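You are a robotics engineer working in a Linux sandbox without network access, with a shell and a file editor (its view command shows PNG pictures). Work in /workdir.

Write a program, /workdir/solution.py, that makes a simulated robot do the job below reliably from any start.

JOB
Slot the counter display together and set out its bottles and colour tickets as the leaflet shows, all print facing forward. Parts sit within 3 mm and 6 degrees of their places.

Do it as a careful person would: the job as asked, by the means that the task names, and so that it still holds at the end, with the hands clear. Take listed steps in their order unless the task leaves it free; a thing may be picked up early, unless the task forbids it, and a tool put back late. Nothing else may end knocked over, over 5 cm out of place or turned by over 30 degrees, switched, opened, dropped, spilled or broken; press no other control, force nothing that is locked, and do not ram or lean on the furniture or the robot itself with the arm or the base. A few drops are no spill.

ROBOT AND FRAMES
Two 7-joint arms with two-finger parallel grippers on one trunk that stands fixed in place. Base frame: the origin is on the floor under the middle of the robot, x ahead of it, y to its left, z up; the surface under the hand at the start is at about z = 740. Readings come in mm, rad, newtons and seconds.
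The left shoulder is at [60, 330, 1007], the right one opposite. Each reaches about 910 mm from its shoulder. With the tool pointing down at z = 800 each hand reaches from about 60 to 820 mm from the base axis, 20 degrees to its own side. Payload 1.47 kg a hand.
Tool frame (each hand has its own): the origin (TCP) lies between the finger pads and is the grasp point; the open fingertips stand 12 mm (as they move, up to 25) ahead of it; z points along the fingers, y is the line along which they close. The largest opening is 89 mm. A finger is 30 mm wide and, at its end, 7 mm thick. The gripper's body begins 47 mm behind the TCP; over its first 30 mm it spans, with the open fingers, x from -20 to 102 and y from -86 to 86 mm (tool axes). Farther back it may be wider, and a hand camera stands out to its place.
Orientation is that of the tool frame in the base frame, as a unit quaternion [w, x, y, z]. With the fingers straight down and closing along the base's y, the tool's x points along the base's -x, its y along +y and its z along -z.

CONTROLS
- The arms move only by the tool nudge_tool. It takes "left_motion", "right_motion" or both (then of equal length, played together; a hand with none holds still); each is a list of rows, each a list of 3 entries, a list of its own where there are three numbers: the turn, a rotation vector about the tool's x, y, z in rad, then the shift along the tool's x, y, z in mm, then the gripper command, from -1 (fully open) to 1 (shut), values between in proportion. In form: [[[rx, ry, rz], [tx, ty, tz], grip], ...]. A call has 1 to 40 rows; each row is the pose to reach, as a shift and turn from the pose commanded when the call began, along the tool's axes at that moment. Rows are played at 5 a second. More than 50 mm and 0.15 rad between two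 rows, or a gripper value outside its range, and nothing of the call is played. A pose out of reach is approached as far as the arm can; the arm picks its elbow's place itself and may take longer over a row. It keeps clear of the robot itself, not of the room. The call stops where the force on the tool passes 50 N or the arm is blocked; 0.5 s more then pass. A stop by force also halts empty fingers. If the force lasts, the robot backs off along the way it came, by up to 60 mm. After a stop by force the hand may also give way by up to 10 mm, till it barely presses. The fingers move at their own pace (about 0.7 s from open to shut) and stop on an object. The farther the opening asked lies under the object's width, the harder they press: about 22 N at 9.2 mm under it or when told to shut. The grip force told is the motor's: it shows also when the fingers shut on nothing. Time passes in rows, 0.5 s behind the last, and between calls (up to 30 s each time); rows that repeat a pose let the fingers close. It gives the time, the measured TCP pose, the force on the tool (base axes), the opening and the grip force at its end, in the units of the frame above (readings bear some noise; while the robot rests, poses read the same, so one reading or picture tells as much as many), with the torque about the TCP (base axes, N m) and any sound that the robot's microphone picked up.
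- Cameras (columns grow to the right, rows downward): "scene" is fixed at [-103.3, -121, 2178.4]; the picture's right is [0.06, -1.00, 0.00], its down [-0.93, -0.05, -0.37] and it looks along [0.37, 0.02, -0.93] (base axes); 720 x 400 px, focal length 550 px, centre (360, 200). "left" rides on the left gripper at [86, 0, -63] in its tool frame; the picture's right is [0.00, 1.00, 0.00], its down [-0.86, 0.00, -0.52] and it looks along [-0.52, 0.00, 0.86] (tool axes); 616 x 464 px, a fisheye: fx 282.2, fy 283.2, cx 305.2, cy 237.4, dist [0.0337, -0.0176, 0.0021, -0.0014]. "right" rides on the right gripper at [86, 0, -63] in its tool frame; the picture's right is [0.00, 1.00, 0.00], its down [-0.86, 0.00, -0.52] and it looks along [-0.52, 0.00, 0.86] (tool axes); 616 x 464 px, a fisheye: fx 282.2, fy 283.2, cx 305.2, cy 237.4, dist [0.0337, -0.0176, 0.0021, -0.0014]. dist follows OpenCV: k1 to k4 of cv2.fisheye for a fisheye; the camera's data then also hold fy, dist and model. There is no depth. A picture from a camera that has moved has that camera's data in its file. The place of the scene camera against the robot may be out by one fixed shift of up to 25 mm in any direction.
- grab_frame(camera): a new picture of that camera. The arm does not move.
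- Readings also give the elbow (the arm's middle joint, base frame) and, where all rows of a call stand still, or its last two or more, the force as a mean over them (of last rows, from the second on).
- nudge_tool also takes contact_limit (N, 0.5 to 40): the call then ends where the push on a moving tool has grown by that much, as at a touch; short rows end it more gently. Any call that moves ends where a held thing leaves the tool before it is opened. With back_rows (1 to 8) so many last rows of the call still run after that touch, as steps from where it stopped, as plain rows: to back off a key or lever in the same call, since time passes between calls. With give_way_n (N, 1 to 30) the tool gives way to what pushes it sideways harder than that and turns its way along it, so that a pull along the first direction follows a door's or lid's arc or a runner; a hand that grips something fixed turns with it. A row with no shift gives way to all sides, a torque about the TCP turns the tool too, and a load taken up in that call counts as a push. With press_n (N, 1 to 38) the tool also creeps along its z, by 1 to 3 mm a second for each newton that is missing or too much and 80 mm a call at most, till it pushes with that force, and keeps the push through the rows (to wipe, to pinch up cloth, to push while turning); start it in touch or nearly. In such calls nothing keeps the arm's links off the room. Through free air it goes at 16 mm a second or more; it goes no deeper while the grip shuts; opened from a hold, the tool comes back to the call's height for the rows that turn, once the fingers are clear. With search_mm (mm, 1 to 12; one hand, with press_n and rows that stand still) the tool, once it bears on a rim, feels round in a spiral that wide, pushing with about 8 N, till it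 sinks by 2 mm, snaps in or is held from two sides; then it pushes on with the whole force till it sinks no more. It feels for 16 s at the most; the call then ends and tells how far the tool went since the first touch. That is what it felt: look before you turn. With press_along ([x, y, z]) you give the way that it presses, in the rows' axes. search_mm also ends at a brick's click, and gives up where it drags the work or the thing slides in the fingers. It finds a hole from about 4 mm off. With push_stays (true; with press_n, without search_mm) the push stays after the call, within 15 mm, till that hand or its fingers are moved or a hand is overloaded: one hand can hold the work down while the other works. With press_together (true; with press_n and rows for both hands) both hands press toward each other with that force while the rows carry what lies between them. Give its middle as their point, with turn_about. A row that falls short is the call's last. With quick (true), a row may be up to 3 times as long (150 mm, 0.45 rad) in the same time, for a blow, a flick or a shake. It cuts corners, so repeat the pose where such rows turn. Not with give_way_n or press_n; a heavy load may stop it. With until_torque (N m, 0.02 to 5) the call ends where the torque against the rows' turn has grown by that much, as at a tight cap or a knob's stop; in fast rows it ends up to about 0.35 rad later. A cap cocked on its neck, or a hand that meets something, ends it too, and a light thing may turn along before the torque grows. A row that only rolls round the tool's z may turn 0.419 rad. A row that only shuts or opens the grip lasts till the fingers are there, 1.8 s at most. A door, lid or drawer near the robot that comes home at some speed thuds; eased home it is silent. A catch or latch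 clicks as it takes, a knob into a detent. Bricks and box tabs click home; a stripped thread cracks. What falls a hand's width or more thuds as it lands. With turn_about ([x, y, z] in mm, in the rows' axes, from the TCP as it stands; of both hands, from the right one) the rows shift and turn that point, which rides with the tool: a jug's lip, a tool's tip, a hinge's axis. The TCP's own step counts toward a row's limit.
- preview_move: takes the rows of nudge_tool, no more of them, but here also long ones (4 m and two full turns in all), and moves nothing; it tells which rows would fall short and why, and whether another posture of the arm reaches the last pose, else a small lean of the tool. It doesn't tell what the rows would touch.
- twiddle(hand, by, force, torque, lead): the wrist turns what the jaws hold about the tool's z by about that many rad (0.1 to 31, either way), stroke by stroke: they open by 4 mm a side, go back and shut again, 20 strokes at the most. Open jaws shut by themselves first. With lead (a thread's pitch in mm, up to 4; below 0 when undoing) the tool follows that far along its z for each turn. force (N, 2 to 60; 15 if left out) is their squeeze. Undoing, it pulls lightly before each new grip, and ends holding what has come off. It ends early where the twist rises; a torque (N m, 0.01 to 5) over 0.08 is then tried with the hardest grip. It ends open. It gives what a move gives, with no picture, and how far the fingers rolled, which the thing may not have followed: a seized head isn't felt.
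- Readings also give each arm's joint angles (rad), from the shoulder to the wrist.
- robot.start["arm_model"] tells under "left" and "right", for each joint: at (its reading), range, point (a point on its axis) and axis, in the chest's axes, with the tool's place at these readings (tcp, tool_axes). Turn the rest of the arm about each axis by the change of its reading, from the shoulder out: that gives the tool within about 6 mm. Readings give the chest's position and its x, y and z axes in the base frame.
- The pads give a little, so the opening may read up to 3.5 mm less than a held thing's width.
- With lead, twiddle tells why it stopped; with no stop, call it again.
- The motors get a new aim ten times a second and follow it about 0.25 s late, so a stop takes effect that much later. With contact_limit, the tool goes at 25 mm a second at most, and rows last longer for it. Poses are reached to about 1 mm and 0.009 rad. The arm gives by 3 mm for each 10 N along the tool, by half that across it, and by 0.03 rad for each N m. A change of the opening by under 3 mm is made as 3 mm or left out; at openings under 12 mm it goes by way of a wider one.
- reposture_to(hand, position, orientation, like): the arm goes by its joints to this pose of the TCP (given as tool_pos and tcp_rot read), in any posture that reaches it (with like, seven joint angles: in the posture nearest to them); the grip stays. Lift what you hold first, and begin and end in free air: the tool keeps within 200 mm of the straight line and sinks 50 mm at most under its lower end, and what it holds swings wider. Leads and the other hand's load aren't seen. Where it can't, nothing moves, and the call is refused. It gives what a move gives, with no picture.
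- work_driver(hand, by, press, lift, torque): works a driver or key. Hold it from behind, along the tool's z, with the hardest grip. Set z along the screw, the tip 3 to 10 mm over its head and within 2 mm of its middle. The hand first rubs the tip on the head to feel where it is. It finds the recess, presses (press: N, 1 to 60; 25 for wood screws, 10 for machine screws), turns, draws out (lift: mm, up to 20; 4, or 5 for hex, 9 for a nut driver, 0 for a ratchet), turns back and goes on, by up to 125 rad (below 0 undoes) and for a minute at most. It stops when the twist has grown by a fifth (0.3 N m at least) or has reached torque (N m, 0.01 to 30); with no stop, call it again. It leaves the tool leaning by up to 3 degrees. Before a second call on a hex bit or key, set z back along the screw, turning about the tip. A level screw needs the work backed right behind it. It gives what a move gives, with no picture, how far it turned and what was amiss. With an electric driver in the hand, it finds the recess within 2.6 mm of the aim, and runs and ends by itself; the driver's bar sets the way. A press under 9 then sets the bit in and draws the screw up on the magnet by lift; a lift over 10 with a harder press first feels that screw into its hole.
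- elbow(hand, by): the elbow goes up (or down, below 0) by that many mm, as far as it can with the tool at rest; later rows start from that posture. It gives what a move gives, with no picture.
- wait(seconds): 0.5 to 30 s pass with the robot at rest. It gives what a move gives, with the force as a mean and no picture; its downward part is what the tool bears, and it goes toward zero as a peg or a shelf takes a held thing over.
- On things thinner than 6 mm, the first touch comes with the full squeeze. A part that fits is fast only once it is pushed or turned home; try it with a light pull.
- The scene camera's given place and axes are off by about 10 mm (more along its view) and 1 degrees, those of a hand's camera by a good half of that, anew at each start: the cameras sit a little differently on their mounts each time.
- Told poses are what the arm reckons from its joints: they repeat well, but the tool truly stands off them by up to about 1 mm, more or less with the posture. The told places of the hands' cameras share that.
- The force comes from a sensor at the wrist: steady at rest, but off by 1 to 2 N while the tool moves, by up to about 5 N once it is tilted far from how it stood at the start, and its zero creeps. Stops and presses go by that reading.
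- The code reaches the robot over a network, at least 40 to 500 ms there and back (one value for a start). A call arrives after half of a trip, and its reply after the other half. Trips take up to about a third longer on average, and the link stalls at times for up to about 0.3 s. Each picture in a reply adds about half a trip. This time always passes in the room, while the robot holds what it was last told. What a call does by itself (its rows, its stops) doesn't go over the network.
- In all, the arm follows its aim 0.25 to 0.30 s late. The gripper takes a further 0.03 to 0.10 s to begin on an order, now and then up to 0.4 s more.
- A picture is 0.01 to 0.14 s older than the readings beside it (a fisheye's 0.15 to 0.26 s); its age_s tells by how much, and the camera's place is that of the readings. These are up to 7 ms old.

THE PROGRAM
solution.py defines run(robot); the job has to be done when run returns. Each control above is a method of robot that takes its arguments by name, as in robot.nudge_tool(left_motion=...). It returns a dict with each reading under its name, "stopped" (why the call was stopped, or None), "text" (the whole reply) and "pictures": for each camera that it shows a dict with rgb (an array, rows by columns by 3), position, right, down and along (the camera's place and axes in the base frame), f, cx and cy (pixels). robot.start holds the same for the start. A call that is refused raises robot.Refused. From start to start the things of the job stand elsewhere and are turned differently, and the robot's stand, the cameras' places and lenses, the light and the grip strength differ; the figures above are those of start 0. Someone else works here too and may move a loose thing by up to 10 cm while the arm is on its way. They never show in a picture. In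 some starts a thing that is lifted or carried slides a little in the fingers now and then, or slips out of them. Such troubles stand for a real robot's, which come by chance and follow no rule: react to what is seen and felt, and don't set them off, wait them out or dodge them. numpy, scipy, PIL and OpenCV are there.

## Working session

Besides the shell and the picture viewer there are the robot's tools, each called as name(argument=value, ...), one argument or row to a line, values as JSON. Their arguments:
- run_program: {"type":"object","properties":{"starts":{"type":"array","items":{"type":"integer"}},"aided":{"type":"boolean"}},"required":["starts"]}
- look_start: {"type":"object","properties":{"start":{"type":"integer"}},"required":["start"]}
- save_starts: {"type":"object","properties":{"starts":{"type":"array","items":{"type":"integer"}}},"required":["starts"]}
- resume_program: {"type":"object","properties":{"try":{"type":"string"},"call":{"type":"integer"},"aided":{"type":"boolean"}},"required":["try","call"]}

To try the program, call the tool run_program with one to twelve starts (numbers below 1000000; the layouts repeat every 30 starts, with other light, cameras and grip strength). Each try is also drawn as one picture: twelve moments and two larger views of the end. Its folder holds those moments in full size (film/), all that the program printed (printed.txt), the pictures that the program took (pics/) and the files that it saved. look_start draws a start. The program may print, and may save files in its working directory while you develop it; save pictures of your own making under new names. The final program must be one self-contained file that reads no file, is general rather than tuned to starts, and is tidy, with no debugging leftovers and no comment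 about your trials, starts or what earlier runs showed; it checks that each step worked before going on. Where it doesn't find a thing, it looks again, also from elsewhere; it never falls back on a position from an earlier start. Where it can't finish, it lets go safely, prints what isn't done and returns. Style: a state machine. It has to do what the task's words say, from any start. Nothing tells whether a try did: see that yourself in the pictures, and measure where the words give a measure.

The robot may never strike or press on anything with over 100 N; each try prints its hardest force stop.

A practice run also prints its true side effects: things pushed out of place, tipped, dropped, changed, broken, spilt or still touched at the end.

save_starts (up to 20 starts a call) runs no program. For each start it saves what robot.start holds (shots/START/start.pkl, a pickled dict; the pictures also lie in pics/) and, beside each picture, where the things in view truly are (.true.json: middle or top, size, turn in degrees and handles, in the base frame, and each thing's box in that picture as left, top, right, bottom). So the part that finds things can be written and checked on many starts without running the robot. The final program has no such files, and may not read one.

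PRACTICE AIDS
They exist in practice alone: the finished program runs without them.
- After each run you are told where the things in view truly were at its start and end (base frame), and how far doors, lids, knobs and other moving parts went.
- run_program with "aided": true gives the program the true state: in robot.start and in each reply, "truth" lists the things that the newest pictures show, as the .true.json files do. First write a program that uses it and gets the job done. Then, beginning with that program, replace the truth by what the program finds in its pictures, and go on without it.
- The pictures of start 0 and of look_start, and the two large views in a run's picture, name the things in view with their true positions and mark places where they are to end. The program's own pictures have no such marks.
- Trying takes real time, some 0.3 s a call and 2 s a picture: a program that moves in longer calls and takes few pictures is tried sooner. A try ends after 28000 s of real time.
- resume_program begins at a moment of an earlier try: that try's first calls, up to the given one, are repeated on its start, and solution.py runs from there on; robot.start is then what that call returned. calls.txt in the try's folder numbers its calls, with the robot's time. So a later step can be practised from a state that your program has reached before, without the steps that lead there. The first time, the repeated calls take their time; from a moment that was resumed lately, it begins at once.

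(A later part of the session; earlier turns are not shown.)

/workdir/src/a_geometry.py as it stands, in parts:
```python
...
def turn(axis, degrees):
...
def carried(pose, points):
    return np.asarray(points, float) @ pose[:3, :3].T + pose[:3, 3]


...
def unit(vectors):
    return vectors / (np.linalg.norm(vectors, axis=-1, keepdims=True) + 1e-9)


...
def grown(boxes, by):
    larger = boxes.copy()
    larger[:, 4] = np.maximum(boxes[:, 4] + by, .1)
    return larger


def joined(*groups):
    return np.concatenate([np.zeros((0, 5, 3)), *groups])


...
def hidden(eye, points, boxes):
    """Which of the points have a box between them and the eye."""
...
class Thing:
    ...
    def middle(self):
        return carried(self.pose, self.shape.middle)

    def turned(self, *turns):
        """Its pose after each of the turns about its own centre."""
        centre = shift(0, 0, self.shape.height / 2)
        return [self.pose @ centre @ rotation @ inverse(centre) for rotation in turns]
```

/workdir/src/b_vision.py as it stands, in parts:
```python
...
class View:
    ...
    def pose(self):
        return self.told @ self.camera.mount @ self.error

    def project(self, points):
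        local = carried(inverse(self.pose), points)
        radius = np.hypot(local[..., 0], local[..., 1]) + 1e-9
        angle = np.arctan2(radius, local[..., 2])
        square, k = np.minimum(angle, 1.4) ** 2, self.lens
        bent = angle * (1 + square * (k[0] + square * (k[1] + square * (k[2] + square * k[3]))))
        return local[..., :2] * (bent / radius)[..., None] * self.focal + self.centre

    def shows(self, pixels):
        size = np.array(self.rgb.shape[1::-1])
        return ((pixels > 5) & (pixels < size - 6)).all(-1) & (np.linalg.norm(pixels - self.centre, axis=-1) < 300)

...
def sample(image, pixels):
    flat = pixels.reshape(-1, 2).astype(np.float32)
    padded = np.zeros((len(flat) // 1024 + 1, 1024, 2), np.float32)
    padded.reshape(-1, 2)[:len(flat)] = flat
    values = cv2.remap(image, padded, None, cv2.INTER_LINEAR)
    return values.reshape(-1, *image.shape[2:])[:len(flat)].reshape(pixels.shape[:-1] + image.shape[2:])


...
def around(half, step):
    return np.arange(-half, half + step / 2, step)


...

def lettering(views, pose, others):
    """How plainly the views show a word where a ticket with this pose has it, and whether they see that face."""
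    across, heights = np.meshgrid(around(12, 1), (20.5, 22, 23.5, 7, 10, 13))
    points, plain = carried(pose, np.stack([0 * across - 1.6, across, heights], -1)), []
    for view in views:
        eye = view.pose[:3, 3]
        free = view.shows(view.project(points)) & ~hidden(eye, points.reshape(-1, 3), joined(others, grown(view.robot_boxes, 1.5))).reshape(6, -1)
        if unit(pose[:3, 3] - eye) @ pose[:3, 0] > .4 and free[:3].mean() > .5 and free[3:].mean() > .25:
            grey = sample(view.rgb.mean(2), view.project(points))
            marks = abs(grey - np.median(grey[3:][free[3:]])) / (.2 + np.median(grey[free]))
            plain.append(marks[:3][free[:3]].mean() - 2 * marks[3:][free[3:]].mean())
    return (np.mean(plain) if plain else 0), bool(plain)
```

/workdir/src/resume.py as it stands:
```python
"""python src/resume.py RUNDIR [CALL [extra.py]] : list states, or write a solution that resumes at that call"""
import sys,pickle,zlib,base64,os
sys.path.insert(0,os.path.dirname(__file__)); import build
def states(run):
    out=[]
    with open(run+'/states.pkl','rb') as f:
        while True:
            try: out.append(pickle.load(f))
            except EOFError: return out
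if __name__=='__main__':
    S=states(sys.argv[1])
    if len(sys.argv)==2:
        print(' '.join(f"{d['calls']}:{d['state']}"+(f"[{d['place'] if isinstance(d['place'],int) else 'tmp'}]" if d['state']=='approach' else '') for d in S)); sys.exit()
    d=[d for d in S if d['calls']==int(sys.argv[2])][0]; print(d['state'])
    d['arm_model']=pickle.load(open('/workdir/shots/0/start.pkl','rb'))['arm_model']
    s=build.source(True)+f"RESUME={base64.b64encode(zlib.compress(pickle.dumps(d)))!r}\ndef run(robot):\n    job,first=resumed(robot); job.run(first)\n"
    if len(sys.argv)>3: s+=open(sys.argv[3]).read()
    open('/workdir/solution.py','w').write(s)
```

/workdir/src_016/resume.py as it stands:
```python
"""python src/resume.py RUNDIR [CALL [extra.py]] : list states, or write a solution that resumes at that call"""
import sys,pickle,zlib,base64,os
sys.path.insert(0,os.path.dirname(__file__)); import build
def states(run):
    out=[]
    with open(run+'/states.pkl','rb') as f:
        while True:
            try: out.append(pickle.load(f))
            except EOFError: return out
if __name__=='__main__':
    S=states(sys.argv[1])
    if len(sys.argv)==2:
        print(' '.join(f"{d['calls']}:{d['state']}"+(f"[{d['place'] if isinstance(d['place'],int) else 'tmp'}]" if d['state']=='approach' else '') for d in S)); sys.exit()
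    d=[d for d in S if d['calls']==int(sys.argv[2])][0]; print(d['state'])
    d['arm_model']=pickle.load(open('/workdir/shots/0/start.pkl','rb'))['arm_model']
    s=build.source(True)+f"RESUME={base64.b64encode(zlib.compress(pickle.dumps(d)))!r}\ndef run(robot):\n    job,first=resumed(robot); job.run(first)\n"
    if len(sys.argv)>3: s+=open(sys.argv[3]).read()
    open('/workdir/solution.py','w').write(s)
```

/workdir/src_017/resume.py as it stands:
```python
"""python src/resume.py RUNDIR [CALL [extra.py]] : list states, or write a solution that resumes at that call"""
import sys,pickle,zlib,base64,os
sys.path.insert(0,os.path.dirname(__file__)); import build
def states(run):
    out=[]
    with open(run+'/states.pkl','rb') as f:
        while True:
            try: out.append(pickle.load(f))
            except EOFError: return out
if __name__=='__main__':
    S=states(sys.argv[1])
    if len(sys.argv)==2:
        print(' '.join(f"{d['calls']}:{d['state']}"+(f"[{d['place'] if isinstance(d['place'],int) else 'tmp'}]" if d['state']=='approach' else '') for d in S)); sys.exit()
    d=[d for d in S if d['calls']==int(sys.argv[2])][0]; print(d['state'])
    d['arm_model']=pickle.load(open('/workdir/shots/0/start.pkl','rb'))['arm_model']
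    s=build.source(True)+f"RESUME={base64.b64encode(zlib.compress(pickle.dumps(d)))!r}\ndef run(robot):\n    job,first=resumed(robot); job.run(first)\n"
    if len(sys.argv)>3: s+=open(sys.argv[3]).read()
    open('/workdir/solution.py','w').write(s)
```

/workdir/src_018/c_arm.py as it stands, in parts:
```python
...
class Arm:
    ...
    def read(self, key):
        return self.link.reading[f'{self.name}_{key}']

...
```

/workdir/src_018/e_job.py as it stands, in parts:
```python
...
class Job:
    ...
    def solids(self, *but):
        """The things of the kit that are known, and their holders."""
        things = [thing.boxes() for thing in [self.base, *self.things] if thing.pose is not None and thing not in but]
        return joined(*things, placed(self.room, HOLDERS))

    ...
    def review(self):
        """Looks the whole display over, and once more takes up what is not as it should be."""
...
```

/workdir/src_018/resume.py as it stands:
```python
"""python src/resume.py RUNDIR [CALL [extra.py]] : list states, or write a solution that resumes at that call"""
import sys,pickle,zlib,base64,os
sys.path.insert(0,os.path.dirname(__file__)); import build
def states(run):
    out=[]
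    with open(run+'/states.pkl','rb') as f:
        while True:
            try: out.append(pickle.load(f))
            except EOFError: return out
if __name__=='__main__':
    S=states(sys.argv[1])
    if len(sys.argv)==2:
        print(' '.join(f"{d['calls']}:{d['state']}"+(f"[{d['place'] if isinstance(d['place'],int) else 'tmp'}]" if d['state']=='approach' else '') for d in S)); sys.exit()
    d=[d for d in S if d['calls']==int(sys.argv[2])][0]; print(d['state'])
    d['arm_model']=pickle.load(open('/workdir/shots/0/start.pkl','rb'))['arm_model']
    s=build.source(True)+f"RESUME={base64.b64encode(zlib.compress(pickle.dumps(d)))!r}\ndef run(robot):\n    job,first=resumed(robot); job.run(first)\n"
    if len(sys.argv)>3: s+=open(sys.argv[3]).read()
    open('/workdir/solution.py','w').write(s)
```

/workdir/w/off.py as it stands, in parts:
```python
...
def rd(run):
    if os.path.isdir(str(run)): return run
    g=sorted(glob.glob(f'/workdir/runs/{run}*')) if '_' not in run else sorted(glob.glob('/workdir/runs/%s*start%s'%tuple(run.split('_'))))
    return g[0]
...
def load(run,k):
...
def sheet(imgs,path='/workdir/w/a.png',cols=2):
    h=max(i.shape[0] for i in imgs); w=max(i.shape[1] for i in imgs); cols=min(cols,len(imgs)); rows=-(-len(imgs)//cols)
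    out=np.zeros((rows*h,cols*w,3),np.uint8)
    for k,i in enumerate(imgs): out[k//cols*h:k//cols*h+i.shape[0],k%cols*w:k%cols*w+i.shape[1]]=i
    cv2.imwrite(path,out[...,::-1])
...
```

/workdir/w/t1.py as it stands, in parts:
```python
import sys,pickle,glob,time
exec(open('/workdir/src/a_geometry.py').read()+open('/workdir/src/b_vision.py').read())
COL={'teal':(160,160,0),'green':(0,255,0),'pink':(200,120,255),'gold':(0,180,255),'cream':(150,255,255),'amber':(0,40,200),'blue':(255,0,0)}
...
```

```bash
cd /workdir/w; cat off.py | head -60; cat fall.py; cat v1.py; cat sim.py; cat all.sh; cat h_drop.py; ls /workdir/runs | tr '\n' ' '
```

```text
"""offline helpers: S = solution namespace; pics(run); load(run, fNNN); overlay"""
import sys,glob,json,pickle,os,types,numpy as np,cv2
sys.path.insert(0,'/workdir/src'); import build
S=types.ModuleType('S'); exec(compile(build.source(True),'/workdir/solution.py','exec'),S.__dict__)
S.DEV.note=lambda *a: print(*a) if S.DEV.loud else None
S.DEV.loud=True; S.DEV.save=False
def rd(run):
    if os.path.isdir(str(run)): return run
    g=sorted(glob.glob(f'/workdir/runs/{run}*')) if '_' not in run else sorted(glob.glob('/workdir/runs/%s*start%s'%tuple(run.split('_'))))
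    return g[0]
def pic(path):
    j=json.load(open(path[:-4]+'.json')); j=j.get('camera',j) if isinstance(j.get('camera'),dict) else j
    p={k:(np.array(v) if isinstance(v,list) else v) for k,v in j.items()}
    p['rgb']=cv2.imread(path)[...,::-1].copy(); p['hand']=path.split('_')[-1][:-4]; return p
def picfiles(run): return [None]+[f for f in sorted(glob.glob(rd(run)+'/pics/*.png'),key=lambda f:int(os.path.basename(f).split('_')[0])) if not os.path.basename(f).startswith('000')]
class Fake:
    class Refused(Exception): pass
    def __init__(s,i=0): s.start=pickle.load(open(f'/workdir/shots/{i}/start.pkl','rb'))
def job(i=0): return S.Job(Fake(i))
def load(run,k):
    d=pickle.load(open(glob.glob(rd(run)+f'/f{k:03d}_*.pkl')[0],'rb')); J=job(); F=picfiles(run); V=[]
    J.link.reading={**J.link.reading,**d['reading']}
    for t in [J.base,*J.things]: t.pose=d['poses'][t.name]
    for v in d['views']:
        cam=getattr(J,v['hand']).camera; cam.mount=v['mount']; cam.balance=v['balance']
        p=pic(F[v['index']]); assert np.linalg.norm(p['position']-v['told'][:3,3])<.5,(p['position'],v['told'])
        w=S.View(p,cam,v['robot']); w.told=v['told']; w.error=v['error']; w.index=v['index']; w.raw=p['rgb']; V.append(w)
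    J.room=J.base.pose; J.by={t.name:t for t in [J.base,*J.things]}
    return J,V,[J.by[n] for n in d['things']],d
def overlay(v,things,solids,scale=2,crop=None,reach=2,edges=True,raw=False):
    img=np.clip(v.rgb*215,0,255).astype(np.uint8) if not raw else v.raw
    x0=y0=0
    if crop is not None:
        x0,y0,x1,y1=[int(c) for c in crop]; pad=cv2.copyMakeBorder(img,400,400,400,400,0); img=pad[y0+400:y1+400,x0+400:x1+400]
    img=cv2.resize(img,None,fx=scale,fy=scale,interpolation=cv2.INTER_CUBIC)
    def P(p): return tuple(int(round(c*16)) for c in (p-[x0,y0]+.5)*scale-.5)
    for t in things:
        if t.pose is None: continue
        o=solids(t); w,pts,n=S.visible(v,t,o)
        if not len(w): continue
        _,local,_,seen,across,trust=S.trace(v,t,o,reach)
        px=v.project(S.carried(t.pose,local)); good=abs(((seen-px)*across).sum(1))<1.1
        for p in v.project(pts):
            ok=len(px) and (np.linalg.norm(px[good]-p,axis=1)<.01).any()
            cv2.circle(img,P(p),int(16*(1 if scale<3 else 1.5)),(0,200,0) if ok else (255,0,0),-1,cv2.LINE_AA,4)
    return img
def focus(v,t,margin=25,size=None):
    p=v.project(S.carried(t.pose,t.shape.points.astype(float))); p=np.clip(p,0,[616,464]); c=(p.min(0)+p.max(0))/2; h=(size or (p.max(0)-p.min(0)).max()/2+margin)
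    return [*(c-h),*(c+h)]
def upright(v,img):
    a=v.pose[:3,:3].T@[0,0,1]; b=v.pose[:3,:3].T@[1,0,0]
    d=a[:2] if np.hypot(*a[:2])>.35 else b[:2]
    k=int(round(np.degrees(np.arctan2(d[0],-d[1]))/90))%4
    return np.ascontiguousarray(np.rot90(img,k))
def sheet(imgs,path='/workdir/w/a.png',cols=2):
    h=max(i.shape[0] for i in imgs); w=max(i.shape[1] for i in imgs); cols=min(cols,len(imgs)); rows=-(-len(imgs)//cols)
    out=np.zeros((rows*h,cols*w,3),np.uint8)
    for k,i in enumerate(imgs): out[k//cols*h:k//cols*h+i.shape[0],k%cols*w:k%cols*w+i.shape[1]]=i
    cv2.imwrite(path,out[...,::-1])
if __name__=='__main__':
from off import *
import resume,time
globals().update({k:v for k,v in S.__dict__.items() if not k.startswith('__') and k not in('DEV','run','line')})
CAM=frame([86,0,-63],np.array([[0,1,0],[-.857,0,-.515],[-.515,0,.857]]).T)
def oldcase(run,after,count,opening=14):
    d=[d for d in resume.states(rd(run)) if d['state']=='search' and d['calls']>after][0]
    J=job(); S.DEV.restore(J,d); F=picfiles(run); V=[]
    for k in range(d['n']+1,d['n']+1+count):
        p=pic(F[k]); cam=getattr(J,p['hand']).camera
        told=frame(p['position'],np.array([p['right'],p['down'],p['along']]).T)
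        v=View(p,cam,placed(told@inverse(CAM),hand_boxes(opening if p['hand']=='left' else 30))); v.raw=p['rgb']; V.append(v)
    J.by={t.name:t for t in J.things}
    return J,V
if __name__=='__main__':
    imgs=[]
    for run,c in (('017_35',74),('017_51',77),('017_38',372)):
        J,V=oldcase(run,c,3)
        imgs+=[upright(v,cv2.resize(v.raw,None,fx=.8,fy=.8,interpolation=cv2.INTER_AREA)) for v in V]
    sheet(imgs,cols=3)
def cases(pattern='018'):
    out=[]
    for f in sorted(glob.glob(f'/workdir/runs/{pattern}*/f*_fall.pkl')):
        r=f.split('/')[-2]; out.append((r.replace('start',''),int(os.path.basename(f)[1:4])))
    return out
from fall import *
from scipy.ndimage import distance_transform_edt
from scipy.spatial.transform import Rotation
def tumbled(J,thing,views,point,log=print):
    t0=time.time(); chance=np.random.default_rng(0); shape=thing.shape; others=J.solids(thing); step=4.
    corner=np.r_[carried(inverse(J.room),point)[:2]-260,TABLE_Z]
    size=(130,130,60); cells=np.indices(size).reshape(3,-1).T; pts=carried(J.room,corner+step*cells)
    H=hull(views,thing.colour,pts,joined(grown(others,-.5),placed(J.room,MAT)))
    idx=np.nonzero(H)[0]
    if not len(idx): return []
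    far=step*distance_transform_edt(~H.reshape(size)); t1=time.time()
    body=shape.points[shape.colours==thing.colour].astype(float); body=body[chance.permutation(len(body))[:40]]
    half=np.ptp(shape.points,axis=0)/2+[thing.diameter/2,thing.diameter/2,0]*np.array(0.)
    rests=np.array([np.eye(4),turn('x',180),turn('x',90),turn('x',-90),turn('y',90),turn('y',-90)])[:,:3,:3]
    odds=np.repeat(half[[2,1,0]]**-.7,2); odds[0]=odds.max()
    N=200000
    tilt=chance.normal(0,1,(N,3))*chance.choice((.01,.15,.5),(N,1)); 
    axes=Rotation.from_rotvec(tilt).as_matrix()@Rotation.from_rotvec(chance.uniform(0,2*np.pi,(N,1))*[0,0,1]).as_matrix()@rests[chance.choice(6,N,p=odds/odds.sum())]
    poses=np.tile(np.eye(4),(N,1,1)); poses[:,:3,:3]=axes; poses[:,:3,3]=corner+step*cells[chance.choice(idx,N)]+chance.uniform(-2,2,(N,3))-axes@shape.middle
    def hs(P):
        out=[]
        for k in range(0,len(P),20000):
            Q=P[k:k+20000]; p=body@Q[:,:3,:3].transpose(0,2,1)+Q[:,None,:3,3]
            c=np.clip(np.round((p-corner)/step).astype(int),0,np.array(size)-1)
            out.append(-np.minimum(far[c[...,0],c[...,1],c[...,2]],25).mean(1)-np.maximum(0,TABLE_Z-p[...,2].min(1)))
        return np.concatenate(out)
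    def thin(P,sc,n,cell):
        P=P[np.argsort(-sc)[:40*n]]
        key=np.c_[np.round((P[:,:3,:3]@shape.middle+P[:,:3,3])/cell),np.round(P[:,:3,1:3].reshape(-1,6)*half.max()/cell/1.5)]
        return P[np.sort(np.unique(key,axis=0,return_index=True)[1])[:n]]
    angle=1/np.maximum(np.array([max(half[1],half[2]),max(half[0],half[2]),max(half[0],half[1])]),20)
    for sz in (10,7,5,3):
        poses=thin(poses,hs(poses),3000,sz*1.5); poses=np.concatenate([poses,jostled(np.repeat(poses,12,0),shape.middle,sz*.6,angle*sz,chance)])
    poses=J.room@thin(poses,hs(poses),6000,4); t2=time.time()
    for depth,n in ((5,300),(4,200),(3,120),(2.5,80),(2,60)):
        sc=np.concatenate([sweep(views,thing,poses[k:k+3000],depth,others,60) for k in range(0,len(poses),3000)])
        poses=thin(poses,sc,n,2.5*depth); poses=np.concatenate([poses,jostled(np.repeat(poses,12,0),shape.middle,depth*.45,angle*depth*.7,chance)])
    seeds=likeliest(views,thing,poses,2,others,4); t3=time.time(); R=[]
    for seed in seeds:
        thing.pose=seed; h,c=fit(views,{thing:LOOSE},J.solids)[thing]; R.append((share_of(h,c),h-.4*c,thing.pose)); thing.pose=None
    log('   hull',len(idx),'t',round(t1-t0),round(t2-t1),round(t3-t2),round(time.time()-t3),[(round(float(a),2),round(float(b))) for a,b,_ in R],end=' ')
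    return R
if __name__=='__main__':
    C=cases(); sel=[int(a) for a in sys.argv[1:]] or range(len(C)); out={}
    for i in sel:
        run,k=C[i]; J,V,T,d=load(run,k); t=T[0]; print(i,run,k,t.name,end=' ')
        for o in J.things:
            if o.pose is not None and o is not t and run in('018_71',) and 0: pass
        R=tumbled(J,t,V,d['extra']['last'])
        if R:
            t.pose=max(R,key=lambda r:r[1])[2]; S.DEV.truth=d['extra']['truth']; out[i]=t.pose
            print(S.DEV.true(t),'mine',round(np.degrees(np.arccos(t.pose[2,2]))),flush=True)
        else: print('none')
    pickle.dump(out,open(f'v1_{sel[0]}.pkl','wb'))
"""kinematic stand-in: python sim.py layouts..  (planner + routes on truth, no vision)"""
from off import *
import time,itertools
from tr import truth
from scipy.spatial.transform import Rotation as R
class Kin:
    def __init__(s,m,chest):
        s.at=np.array(m['at']); s.range=np.array(m['range']); s.pt=np.array(m['point'])+chest; s.ax=S.unit(np.array(m['axis']))
        s.T0=S.screw(S.unscrew(S.frame(np.array(m['tcp'])+chest,np.array(m['tool_axes']).T))); s.q=s.at.copy(); s.cmd=s.T0.copy(); s.open=88.8
    def fk(s,q):
        T=np.eye(4); P=[];A=[]
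        Rs=R.from_rotvec(s.ax*(q-s.at)[:,None]).as_matrix()
        for i in range(7):
            P.append(T[:3,:3]@s.pt[i]+T[:3,3]); A.append(T[:3,:3]@s.ax[i]); T=T@S.frame(s.pt[i]-Rs[i]@s.pt[i],Rs[i])
        return T@s.T0,np.array(P),np.array(A)
    def step(s,goal,n=4):
        for _ in range(n):
            T,P,A=s.fk(s.q); e=np.r_[(goal[:3,3]-T[:3,3])/300,R.from_matrix(goal[:3,:3]@T[:3,:3].T).as_rotvec()]
            if np.linalg.norm(e)<3e-4: break
            J=np.vstack([np.cross(A,T[:3,3]-P).T/300,A.T]); dq=J.T@np.linalg.solve(J@J.T+1e-5*np.eye(6),e)
            s.q=np.clip(s.q+dq*min(1,.25/abs(dq).max()),s.range[:,0],s.range[:,1])
class Sim(Fake):
    def __init__(s,i):
        Fake.__init__(s,i); c=np.array(s.start['chest position']); s.k={h:Kin(s.start['arm_model'][h],c) for h in('left','right')}; s.clock=0; s.J=None; s.worst={}; s.maxsw=0
    def reply(s,stopped=None):
        r={'stopped':stopped,'text':'','clock':s.clock,'chest position':s.start['chest position']}
        for h,k in s.k.items():
            T,P,A=k.fk(k.q); x,y,z,w=R.from_matrix(T[:3,:3]).as_quat()
            r.update({h+'_tool_pos':T[:3,3].round(1).tolist(),h+'_tcp_rot':[w,x,y,z],h+'_joint angles':k.q.round(3).tolist(),h+'_elbow':P[3].round().tolist(),h+'_opening':k.open,h+'_wrist_force':[0,0,0],h+'_ft_torque':[0,0,0]})
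        return r
    def check(s,h):
        J=s.J; k=s.k[h]; T,P,A=k.fk(k.q); arm=getattr(J,h)
        real=arm.links_at(k.q)
        o=s.k['left' if h=='right' else 'right']; T2,P2,A2=o.fk(o.q)
        oth=S.joined(S.placed(T2,S.hand_boxes(o.open)),J.other(arm).links_at(o.q))
        hand=S.placed(T,S.hand_boxes(k.open))
        for name,g in (('wall',S.clearance(S.joined(real,hand),S.placed(J.truth[0],S.joined(S.WALL,S.LEAFLET)))),('link',S.clearance(real,J.solids(arm.load)) if J.room is not None else 30),('arms',S.clearance(S.joined(real,hand),oth)),('limit',100*min((k.q-k.range[:,0]).min(),(k.range[:,1]-k.q).min()))):
            if g<s.worst.get(name,(30,))[0]: s.worst[name]=(round(float(g)),h,J.place.thing.name if J.place else '',s.state)
        if J.room is not None: s.maxsw=max(s.maxsw,np.linalg.norm(arm.joints(T)[2]-P[3]))
    def nudge_tool(s,left_motion=None,right_motion=None,**o):
        h='left' if left_motion else 'right'; rows=left_motion or right_motion; k=s.k[h]; prev=np.zeros(6); J=s.J; stop=None; base=k.cmd
        assert len(rows)<=40
        for n,(r,t,g) in enumerate(rows):
            x=np.r_[t,r]; d=S.apart(S.screw(prev),S.screw(x)); prev=x
            if d[0]>50 or np.radians(d[1])>.15: raise s.Refused(f'row too long {d}')
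        for n,(r,t,g) in enumerate(rows):
            k.cmd=S.screw(S.unscrew(base@S.screw(np.r_[t,r]))); arm=getattr(J,h)
            if arm.load and s.state=='insert':
                low=(k.cmd@S.inverse(arm.grip))[2,3]-J.target[2,3]
                if low<0: k.cmd=S.raised(k.cmd,-low); stop='as much as was asked'
            k.step(k.cmd); s.clock+=.2; want=(1-g)/2*89
            k.open=max(want,J.grasp.width) if want<1 else want
            if n%2==0 or n==len(rows)-1: s.check(h)
            if stop: break
        k.cmd=k.fk(k.q)[0]; s.clock+=.7
        return s.reply(stop)
    def elbow(s,hand,by):
        k=s.k[hand]
        for _ in range(30):
            T,P,A=k.fk(k.q); J=np.vstack([np.cross(A,T[:3,3]-P).T/300,A.T]); n=np.linalg.svd(J)[2][-1]
            g=np.cross(A[:3],P[3]-P[:3])[:,2]@n[:3]
            if abs(g)<8: break
            q=k.q+n*np.sign(g)*.06
            if (q<k.range[:,0]+.03).any() or (q>k.range[:,1]-.03).any(): break
            k.q=q; k.step(k.cmd)
        s.check(hand); s.clock+=1.5; s.elbows=getattr(s,'elbows',0)+1; return s.reply()
    def wait(s,seconds): s.clock+=seconds; return s.reply()
    def preview_move(s,**a): return s.reply()
    def reposture_to(s,hand,position,orientation,like):
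        k=s.k[hand]; w,x,y,z=orientation; k.cmd=S.frame(position,R.from_quat([x,y,z,w]).as_matrix()); q0=k.q; k.q=np.array(like); k.step(k.cmd,60); q1=k.q; s.clock+=2
        if abs(q1-like).max()>.05: print('   like off',np.round(like,2),q1.round(2))
        if True:
            s.elbows=getattr(s,'elbows',0)+1; k.q=(q0+q1)/2; d=S.apart(k.fk(k.q)[0],k.cmd); s.wander=max(getattr(s,"wander",(0,0)),(round(d[0]),round(d[1]))) if s.J.room is not None else (0,0); s.check(hand); k.q=q1
        return s.reply()
def true_poses(J,i):
    T=truth(i); rng=np.random.default_rng(i); by=lambda n:[t for t in T if t['name']==n]
    P=sorted(by('stepped side panel'),key=lambda t:-t['centre'][1]); base=S.shift(P[0]['centre'][0]-20,P[0]['centre'][1]+170,766); out={}
    def put(name,t,yaw=0,h=None):
        th=[x for x in J.things if x.name==name][0]; A=S.turn('z',yaw)
        if t['tilt']>45: A=S.turn('z',-90+(t['yaw']+90)%180-90)@S.turn('y',90)
        elif 'header' in name: A=S.turn('y',-t['tilt'])
        out[name]=S.shift(*t['centre'])@A@S.shift(0,0,-th.shape.height/2)
    put('left side panel',P[0]); put('right side panel',P[1])
    for n,t in zip(('middle rail','rear rail'),sorted(by('cross rail'),key=lambda t:t['centre'][0])): put(n,t)
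    put('front sign',by('low front sign')[0]); put('header sign',by('tall header sign')[0])
    for c in('cream','gold'): t=by(c+' display tier')[0]; put(c+' tier',t,(t['yaw']+180)%180-90)
    for z in('tall','small'):
        for c,t in zip(rng.permutation(S.ORDER),by(z+' dummy bottle')):
            if t['tilt']>45: t=dict(t,yaw=t['yaw']+90)
            put(f'{z} {c} bottle',t)
    for c,h in zip(rng.permutation(S.ORDER),S.TICKET_HOLDERS): out[c+' ticket']=base@h
    return base,out
class SJ(S.Job):
    def snap(s,*arms): s.link.robot.clock+=1; return [None]*len(arms)
    def find_base(s):
        focus=np.array([580,50,766.]); assert s.look(s.left,focus,s.left.bearing(focus),62,420)
        s.room=s.base.pose=s.truth[0]; return s.survey
    def recheck(s,*a): pass
    def read_marks(s,*a): pass
    def locate(s,thing,views,enough,fallen): thing.pose=s.truth[1][thing.name]
    def confirm(s,thing,views): return .9
    def measure_held(s,views):
        if len(views)<2 and s.link.robot.state=='align': S.DEV.note('NOVIEW',s.place.thing.name,len(views))
        return .9
    def best_fit(s,*a,**k): return .9
    def look(s,arm,focus,*a,**k):
        v=S.Job.look(s,arm,focus,*a,**k)
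        if not v and s.link.robot.state!='align': S.DEV.note('nolook',arm.name,s.link.robot.state,s.place.thing.name if s.place else '',focus.round(),np.round(a))
        return v
    def review(s): return s.stop
S.fit=lambda views,doubts,*a,**k:{t:(90,100) for t in doubts}
S.likeliest=lambda *a:[]
def run(i,verbose=False):
    rob=Sim(i); J=SJ(rob); rob.J=J; J.truth=true_poses(J,i); D=S.DEV; log=[]
    for n in('call','views','fitted','lowered','calibrated','found','finish','dump'): setattr(D,n,lambda *a,**k:None)
    def state(job,st): rob.state=st.__name__
    def note(*a):
        if a[0]=='plan' and rob.state=='choose': return
        if verbose or a[0] in('TROUBLE','nolook','NOVIEW','NOTE back off') or (a[0]=='plan' and (a[2]>0 or a[3]>(16 if 'gold' in a[1] or 'ticket' in a[1] else 9))):
            l=' '.join(str(x) for x in a).replace('np.float64','')
            if a[0]=='TROUBLE': l+=f' [{rob.state}: {J.place.thing.name if J.place else ""}]'
            if l not in log or verbose: log.append(l); print('  ',l,flush=True)
    D.state=state; D.note=note; S.print=lambda *a:None; t=time.time()
    J.run(J.raise_arms)
    print(f'L{i}',J.truth[0][:2,3],'undone',[t.name for t in J.things if not t.done][:3],'troubles',J.troubles,'clock',round(rob.clock),'cpu',round(time.time()-t),'sw',round(rob.maxsw),getattr(rob,'elbows',0),getattr(rob,'wander',0),{k:v for k,v in rob.worst.items() if v[0]<12},flush=True)
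    return J
if __name__=='__main__':
    for i in sys.argv[1:]:
        if i!='v': run(int(i),'v' in sys.argv)
cd /workdir/w; export OMP_NUM_THREADS=1 OPENBLAS_NUM_THREADS=1
L="${@:-$(seq 0 29)}"
echo $L | tr ' ' '\n' | xargs -P2 -I{} sh -c 'timeout 500 python sim.py {} > /tmp/sim_{}.txt 2>&1'
for i in $L; do cat /tmp/sim_$i.txt | cut -c1-330; done

# ---- practice harness: opens the fingers during a carry, to make fallen states
def harness(job, wanted, rng):
    """wanted(job) -> True if the present carry is to end in a drop"""
    carry=job.carry
    def dropping():
        arm,place=job.grasp.arm,job.place
        if not wanted(job): return carry()
        target=place.goal(job.base)@turn('z',job.grasp.spin); arm.sag=SAG
        hover=perch(arm,target@arm.grip,place.depth+18+SAG,job.obstacles(),None,9)
        job.go_home(job.other(arm))
        legs=hover is not None and arm.route(hover,job.surroundings(arm),arm.read('opening'))
        if not legs: return carry()
        poses=[p for l in legs for p in l]; k=max(1,int(rng.uniform(.15,1)*len(poses)))
        arm.follow([poses[:k]],job.surroundings(arm))
        here=arm.pose; rows=[unscrew(inverse(here)@p) for p in (poses[k:k+3]+[poses[-1]]*3)[:3]]
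        DEV.note('NOTE harness drop',place.thing.name,k,len(poses),here[:3,3].round())
        job.link.call('nudge_tool',**{arm.name+'_motion':[[r[3:].tolist(),r[:3].tolist(),float(1-2*(arm.width+16)/89)] for r in rows]})
        arm.asked_axes=arm.pose[:3,:3]; arm.set_fingers(0)
        raise Trouble('harness: nothing fell')
    dropping.__name__='carry'; job.carry=dropping
003_start0 004_start0 005_start0 006_start0 007_start0 008_start0 009_start1 009_start2 009_start3 010_start0 011_start0 011_start2 012_start0 013_start0 014_start0 015_start0 016_start0 016_start1 016_start3 016_start6 016_start7 016_start8 017_start31 017_start33 017_start34 017_start35 017_start36 017_start37 017_start38 017_start39 017_start49 017_start51 017_start55 017_start57 018_start60 018_start62 018_start64 018_start66 018_start67 018_start69 018_start70 018_start71 018_start72 018_start73 018_start74 018_start75 
```

```bash
cd /workdir/w; cat > p1.py <<'E'
from fall import *
# rectified faces of the strips from the pictures that see them best
def face(v,pose,h,w,side,s=2):
    ys,zs=np.meshgrid(np.arange(w,-w,-1/s)*(-side),np.arange(h,0,-1/s))
    p=carried(pose,np.stack([0*ys+2*side,ys,zs],-1)); return np.clip(sample(v.rgb,v.project(p))*215,0,255).astype(np.uint8)
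run='017_49'; best={}
for f in sorted(glob.glob(rd(run)+'/f0[0-3]*.pkl')):
    J,V,T,d=load(run,int(os.path.basename(f)[1:4]))
    for t in J.things:
        if t.kind=='strip' and t.pose is not None:
            for v in V:
                for side in (-1,1):
                    e=v.pose[:3,3]; pts=carried(t.pose,[(2.5*side,y,z) for y in around(100,10) for z in np.linspace(5,t.shape.height-5,4)])
                    vis=(v.shows(v.project(pts))&~hidden(e,pts,joined(J.solids(t),v.robot_boxes))).mean()
                    q=vis*(unit(e-t.middle())@t.pose[:3,0]*side)/np.linalg.norm(e-t.middle())*300
                    if q>best.get((t.name,side),(0,))[0]: best[t.name,side]=(q,face(v,t.pose,t.shape.height,124,side))
rows=[]
for n in('middle rail','rear rail','front sign','header sign'):
    rows.append(np.hstack([best[n,s][1] if (n,s) in best else 0*best[n,-1][1] for s in(-1,1)])); print(n,[round(best.get((n,s),(0,))[0],2) for s in(-1,1)])
cv2.imwrite('a.png',np.vstack(rows)[...,::-1])
E
python p1.py
```

```text
middle rail [np.float64(0.59), np.float64(0.55)]
rear rail [np.float64(1.14), np.float64(0.28)]
front sign [np.float64(0.79), np.float64(0.34)]
header sign [np.float64(1.04), np.float64(0.81)]
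```

View /workdir/w/a.png

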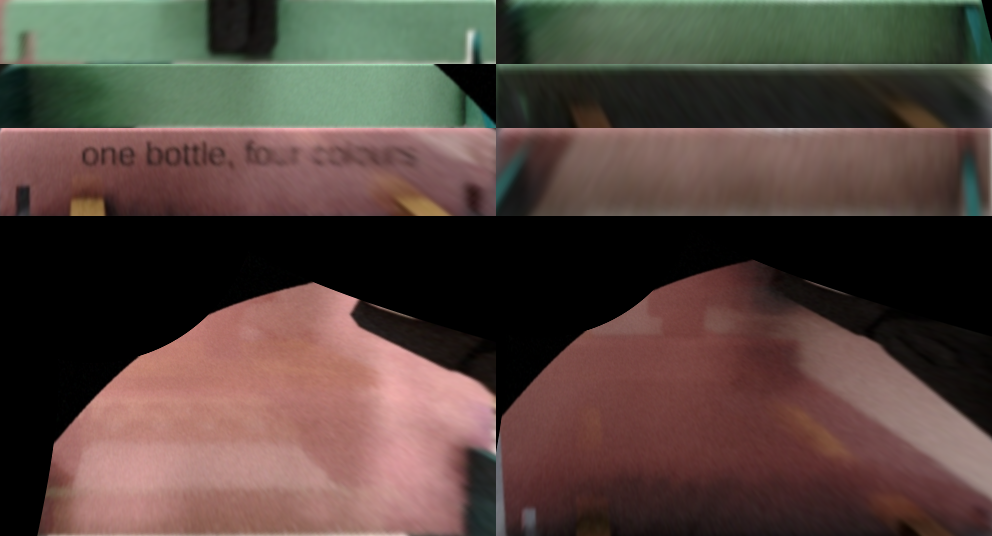

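```bash
cd /workdir/w; cat > p2.py <<'E'
from fall import *
from p1 import face
rows=[]
for run in('017_49','017_33'):
  f=sorted(glob.glob(rd(run)+'/f*review.pkl'))[0]; J,V,T,d=load(run,int(os.path.basename(f)[1:4]))
  rows.append(np.hstack([np.vstack([face(v,J.by[n].pose,J.by[n].shape.height,124,-1) for n in('header sign','front sign')]) for v in V]))
cv2.imwrite('a.png',np.vstack(rows)[...,::-1])
E
sed -i 's/^run=/if __name__!="__main__": raise_=0\nrun=/' p1.py; python - <<'E'
s=open('/workdir/w/p1.py').read(); open('/workdir/w/p1.py','w').write(s[:s.index('if __name__')])
E
python p2.py
```

```text
(no output)
```

View /workdir/w/a.png

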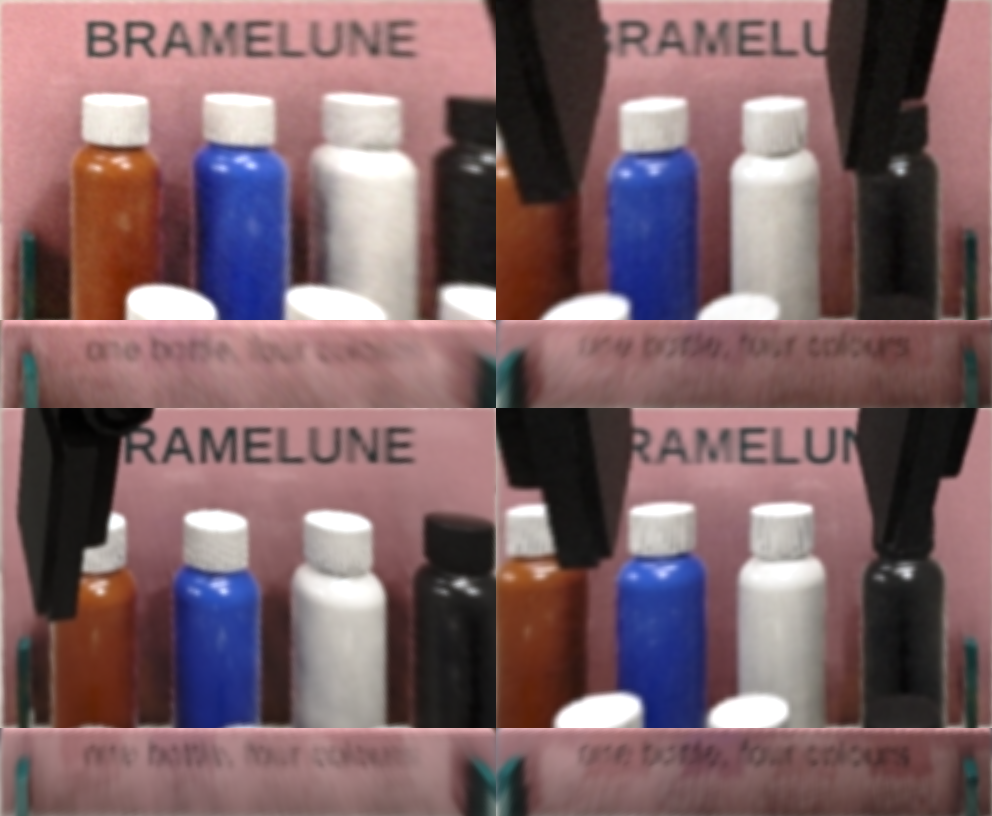

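```bash
cd /workdir; python - <<'E'
s=open('src/b_vision.py').read()
s=s[:s.index('def lettering(')]+'''def lettering(views, thing, pose, others):
    """How plainly the views show print where the thing would have it at this pose; None if they do not see that face."""
    height, half, size = thing.lettering
    across, heights = np.meshgrid(around(half, 1), height + size * np.array([-2, 2, -.5, 0, .5]))
    points, plain = carried(pose, np.stack([0 * across - thing.shape.half[0], across, heights], -1)), []
    for view in views:
        eye, pixels = view.pose[:3, 3], view.project(points)
        covered = hidden(eye, points.reshape(-1, 3), joined(others, grown(view.robot_boxes, 2))).reshape(5, -1)
        free = (view.shows(pixels) & ~covered).all(0)
        if unit(points.mean((0, 1)) - eye) @ pose[:3, 0] > .4 and free.mean() > .35:
            grey = sample(view.rgb.mean(2), pixels[:, free])
            marks = abs(grey[2:] - grey[:2].mean(0)).mean() - abs(grey[0] - grey[1]).mean()
            plain.append(marks / (.2 + grey.mean()))
    return np.mean(plain) if plain else None
'''
open('src/b_vision.py','w').write(s)
E
cd w; cat > p3.py <<'E'
from fall import *
import collections
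R=collections.defaultdict(list)
for run in('017_49','017_33','017_55','017_36'):
  for f in sorted(glob.glob(rd(run)+'/f*.pkl')):
    if not('held' in f or 'review' in f or 'survey' in f or 'inspect' in f): continue
    d=pickle.load(open(f,'rb'))
    if not any('sign' in n or 'ticket' in n for n in d['things']): continue
    J,V,T,d=load(run,int(os.path.basename(f)[1:4]))
    for t in T:
        if 'sign' in t.name or 'ticket' in t.name:
            t.lettering={'front':(30,80,4.5),'header':(141,80,7)}.get(t.name.split()[0],(22,11,3))
            turns=[(a,b) for a in(0,180) for b in((0,90,180,270) if t.kind=='ticket' else (0,))]
            for (a,b),p in zip(turns,t.turned(*[turn('z',a)@turn('x',b) for a,b in turns])):
                x=lettering(V,t,p,J.solids(t))
                if x is not None: R[t.name,'right' if a==b==0 else 'back' if a else 'turned',os.path.basename(f)[5:9]].append(x)
for k in sorted(R): print(k,len(R[k]),(np.percentile(R[k],[0,25,50,100])*100).round(1))
E
python p3.py
```

```text
('amber ticket', 'back', 'surv') 12 [-10.1  -4.8  -1.    1.3]
('amber ticket', 'right', 'held') 4 [19.4 22.  23.8 28. ]
('amber ticket', 'right', 'insp') 4 [37.8 42.5 47.  50.4]
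('amber ticket', 'right', 'revi') 4 [20.4 24.2 29.  39.2]
('amber ticket', 'right', 'surv') 4 [32.7 36.6 39.8 43.9]
('amber ticket', 'turned', 'held') 12 [-20.6 -11.9  -6.7   0.5]
('amber ticket', 'turned', 'insp') 8 [-8.3 -4.7 -3.1 -0.4]
('amber ticket', 'turned', 'revi') 8 [-8.7 -4.4 -3.2 -0.2]
('amber ticket', 'turned', 'surv') 8 [-4.5 -3.9 -1.7  0.8]
('black ticket', 'back', 'surv') 12 [-4.3 -1.2 -0.5  0.5]
('black ticket', 'right', 'held') 4 [27.  32.2 34.5 35.5]
('black ticket', 'right', 'insp') 4 [62.5 71.1 75.7 78. ]
('black ticket', 'right', 'revi') 4 [20.3 30.3 33.8 41.6]
('black ticket', 'right', 'surv') 4 [37.7 45.8 48.7 50. ]
('black ticket', 'turned', 'held') 12 [-3.3 -2.1 -0.8  3.3]
('black ticket', 'turned', 'insp') 8 [ 4.1  7.5 10.4 13.6]
('black ticket', 'turned', 'revi') 8 [-2.3  0.3  5.7  7.6]
('black ticket', 'turned', 'surv') 8 [0.4 2.1 3.1 7.7]
('blue ticket', 'back', 'surv') 7 [-14.7 -12.1  -1.    0.6]
('blue ticket', 'right', 'held') 4 [10.4 16.7 24.1 30.1]
('blue ticket', 'right', 'insp') 4 [26.  32.2 36.  38.8]
('blue ticket', 'right', 'revi') 4 [11.5 12.  13.7 18.1]
('blue ticket', 'right', 'surv') 4 [15.9 21.9 25.1 27.5]
('blue ticket', 'turned', 'held') 12 [-22.5 -13.1  -6.9   1.3]
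('blue ticket', 'turned', 'insp') 8 [-17.7 -13.2  -5.5   3.2]
('blue ticket', 'turned', 'revi') 8 [-8.7 -7.  -4.   2.8]
('blue ticket', 'turned', 'surv') 8 [-10.8  -4.1  -1.6   2.6]
('front sign', 'right', 'held') 8 [4.7 7.3 8.3 9.8]
('front sign', 'right', 'insp') 4 [1.6 2.5 3.7 6. ]
('front sign', 'right', 'revi') 4 [0.8 2.2 3.5 6. ]
('front sign', 'right', 'surv') 4 [-10.4  -9.4  -8.8  -8.6]
('header sign', 'right', 'held') 11 [11.4 16.2 19.2 23. ]
('header sign', 'right', 'insp') 5 [-5.9 18.2 19.2 22.5]
('header sign', 'right', 'revi') 4 [14.2 14.8 15.  15.5]
('header sign', 'right', 'surv') 4 [17.5 18.7 19.3 21.5]
('white ticket', 'back', 'surv') 12 [-18.5 -11.3  -1.1   1. ]
('white ticket', 'right', 'held') 9 [-30.5  -3.8   0.9   5.3]
('white ticket', 'right', 'insp') 5 [-6.9  3.   3.9 16.3]
('white ticket', 'right', 'revi') 4 [-3.2  0.8  2.2  6.2]
('white ticket', 'right', 'surv') 4 [4.1 7.1 8.7 9.5]
('white ticket', 'turned', 'held') 27 [-36.3 -14.5  -9.8  -0.4]
('white ticket', 'turned', 'insp') 10 [-2.5 -1.6 -0.5  2.2]
('white ticket', 'turned', 'revi') 8 [-4.4 -2.6  0.3  0.7]
('white ticket', 'turned', 'surv') 8 [-1.8 -1.1 -0.4  1.5]
```

```bash
cd /workdir/w; cat > p4.py <<'E'
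from fall import *
def face(v,pose,h,w,s=3):
    ys,zs=np.meshgrid(np.arange(w,-w,-1/s),np.arange(h,0,-1/s))
    p=carried(pose,np.stack([0*ys-1.5,ys,zs],-1)); return sample(v.raw,v.project(p))
I=[];Sg=[]
for run in('017_49','017_33','017_55','017_36'):
  for f in sorted(glob.glob(rd(run)+'/f*.pkl')):
    if not('held' in f or 'survey' in f or 'inspect' in f): continue
    d=pickle.load(open(f,'rb'))
    if not any('white ticket' in n for n in d['things']): continue
    J,V,T,d=load(run,int(os.path.basename(f)[1:4]))
    for t in T:
        if t.name in('white ticket','front sign'):
            t.lettering={'front':(30,80,4.5),'header':(141,80,7)}.get(t.name.split()[0],(22,11,3))
            for v in V:
                x=lettering([v],t,t.pose,J.solids(t))
                if x is not None:
                    im=face(v,t.pose,32,17) if t.kind=='ticket' else face(v,t.pose,44,124,2)
                    cv2.putText(im,f'{x*100:.0f}',(2,85),0,.5,(255,0,0)); (I if t.kind=='ticket' else Sg).append(im)
sheet(I,cols=10); a=cv2.imread('a.png'); sheet(Sg[:6],cols=2); b=cv2.imread('a.png'); cv2.imwrite('a.png',np.vstack([a[:,:992],b]))
E
python p4.py
```

```text
(no output)
```

View /workdir/w/a.png

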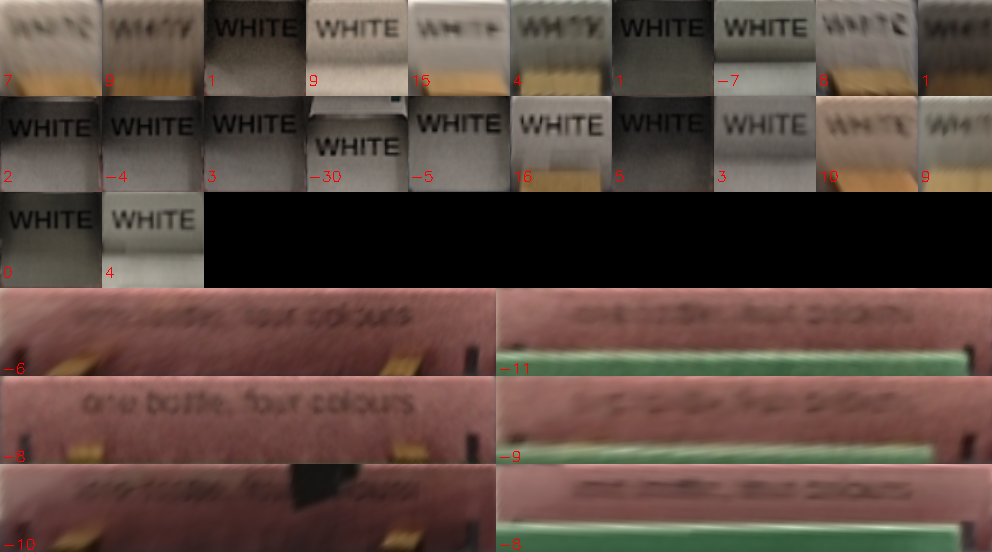

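```bash
cd /workdir; python - <<'E'
s=open('src/b_vision.py').read()
s=s.replace('''            marks = abs(grey[2:] - grey[:2].mean(0)).mean() - abs(grey[0] - grey[1]).mean()
            plain.append(marks / (.2 + grey.mean()))
''','''            marks = abs(grey[2:] - np.clip(grey[2:], grey[:2].min(0), grey[:2].max(0)))
            plain.append(marks.mean() / (.05 + grey.mean()))
''').replace("np.array([-2, 2, -.5, 0, .5])","np.array([-1.8, 1.8, -.5, 0, .5])")
open('src/b_vision.py','w').write(s)
E
cd w; python p3.py | grep -v 'amber\|black'
```

```text
('blue ticket', 'back', 'surv') 7 [0.  0.  1.1 2.8]
('blue ticket', 'right', 'held') 4 [26.6 37.2 45.4 50.8]
('blue ticket', 'right', 'insp') 4 [37.5 41.4 44.8 48.6]
('blue ticket', 'right', 'revi') 4 [17.  20.5 22.3 26.6]
('blue ticket', 'right', 'surv') 4 [22.7 30.2 34.1 37.8]
('blue ticket', 'turned', 'held') 12 [ 0.   0.3  3.6 10.9]
('blue ticket', 'turned', 'insp') 8 [2.8 3.1 4.  8.1]
('blue ticket', 'turned', 'revi') 8 [0.3 1.2 2.4 4.4]
('blue ticket', 'turned', 'surv') 8 [0.5 0.6 3.  5.7]
('front sign', 'right', 'held') 8 [ 8.9 10.8 11.7 13.3]
('front sign', 'right', 'insp') 4 [ 8.5  8.7  8.8 10.1]
('front sign', 'right', 'revi') 4 [ 7.3  8.2  9.  10. ]
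('front sign', 'right', 'surv') 4 [4.1 4.2 4.3 4.4]
('header sign', 'right', 'held') 11 [20.4 24.2 26.3 29.2]
('header sign', 'right', 'insp') 5 [ 4.4 25.5 27.8 29.6]
('header sign', 'right', 'revi') 4 [22.2 22.3 22.4 23.6]
('header sign', 'right', 'surv') 4 [23.4 24.2 24.5 27.9]
('white ticket', 'back', 'surv') 12 [0.  0.  0.7 2.1]
('white ticket', 'right', 'held') 9 [ 7.2 22.1 23.2 27.7]
('white ticket', 'right', 'insp') 5 [15.2 18.1 18.4 26.9]
('white ticket', 'right', 'revi') 4 [ 6.8  9.4 10.3 13.3]
('white ticket', 'right', 'surv') 4 [13.9 15.6 17.2 19.5]
('white ticket', 'turned', 'held') 27 [0.  0.  1.9 3.8]
('white ticket', 'turned', 'insp') 10 [2.5 3.3 4.5 6.3]
('white ticket', 'turned', 'revi') 8 [0.8 1.1 2.  3.7]
('white ticket', 'turned', 'surv') 8 [1.4 1.8 2.2 3.1]
```

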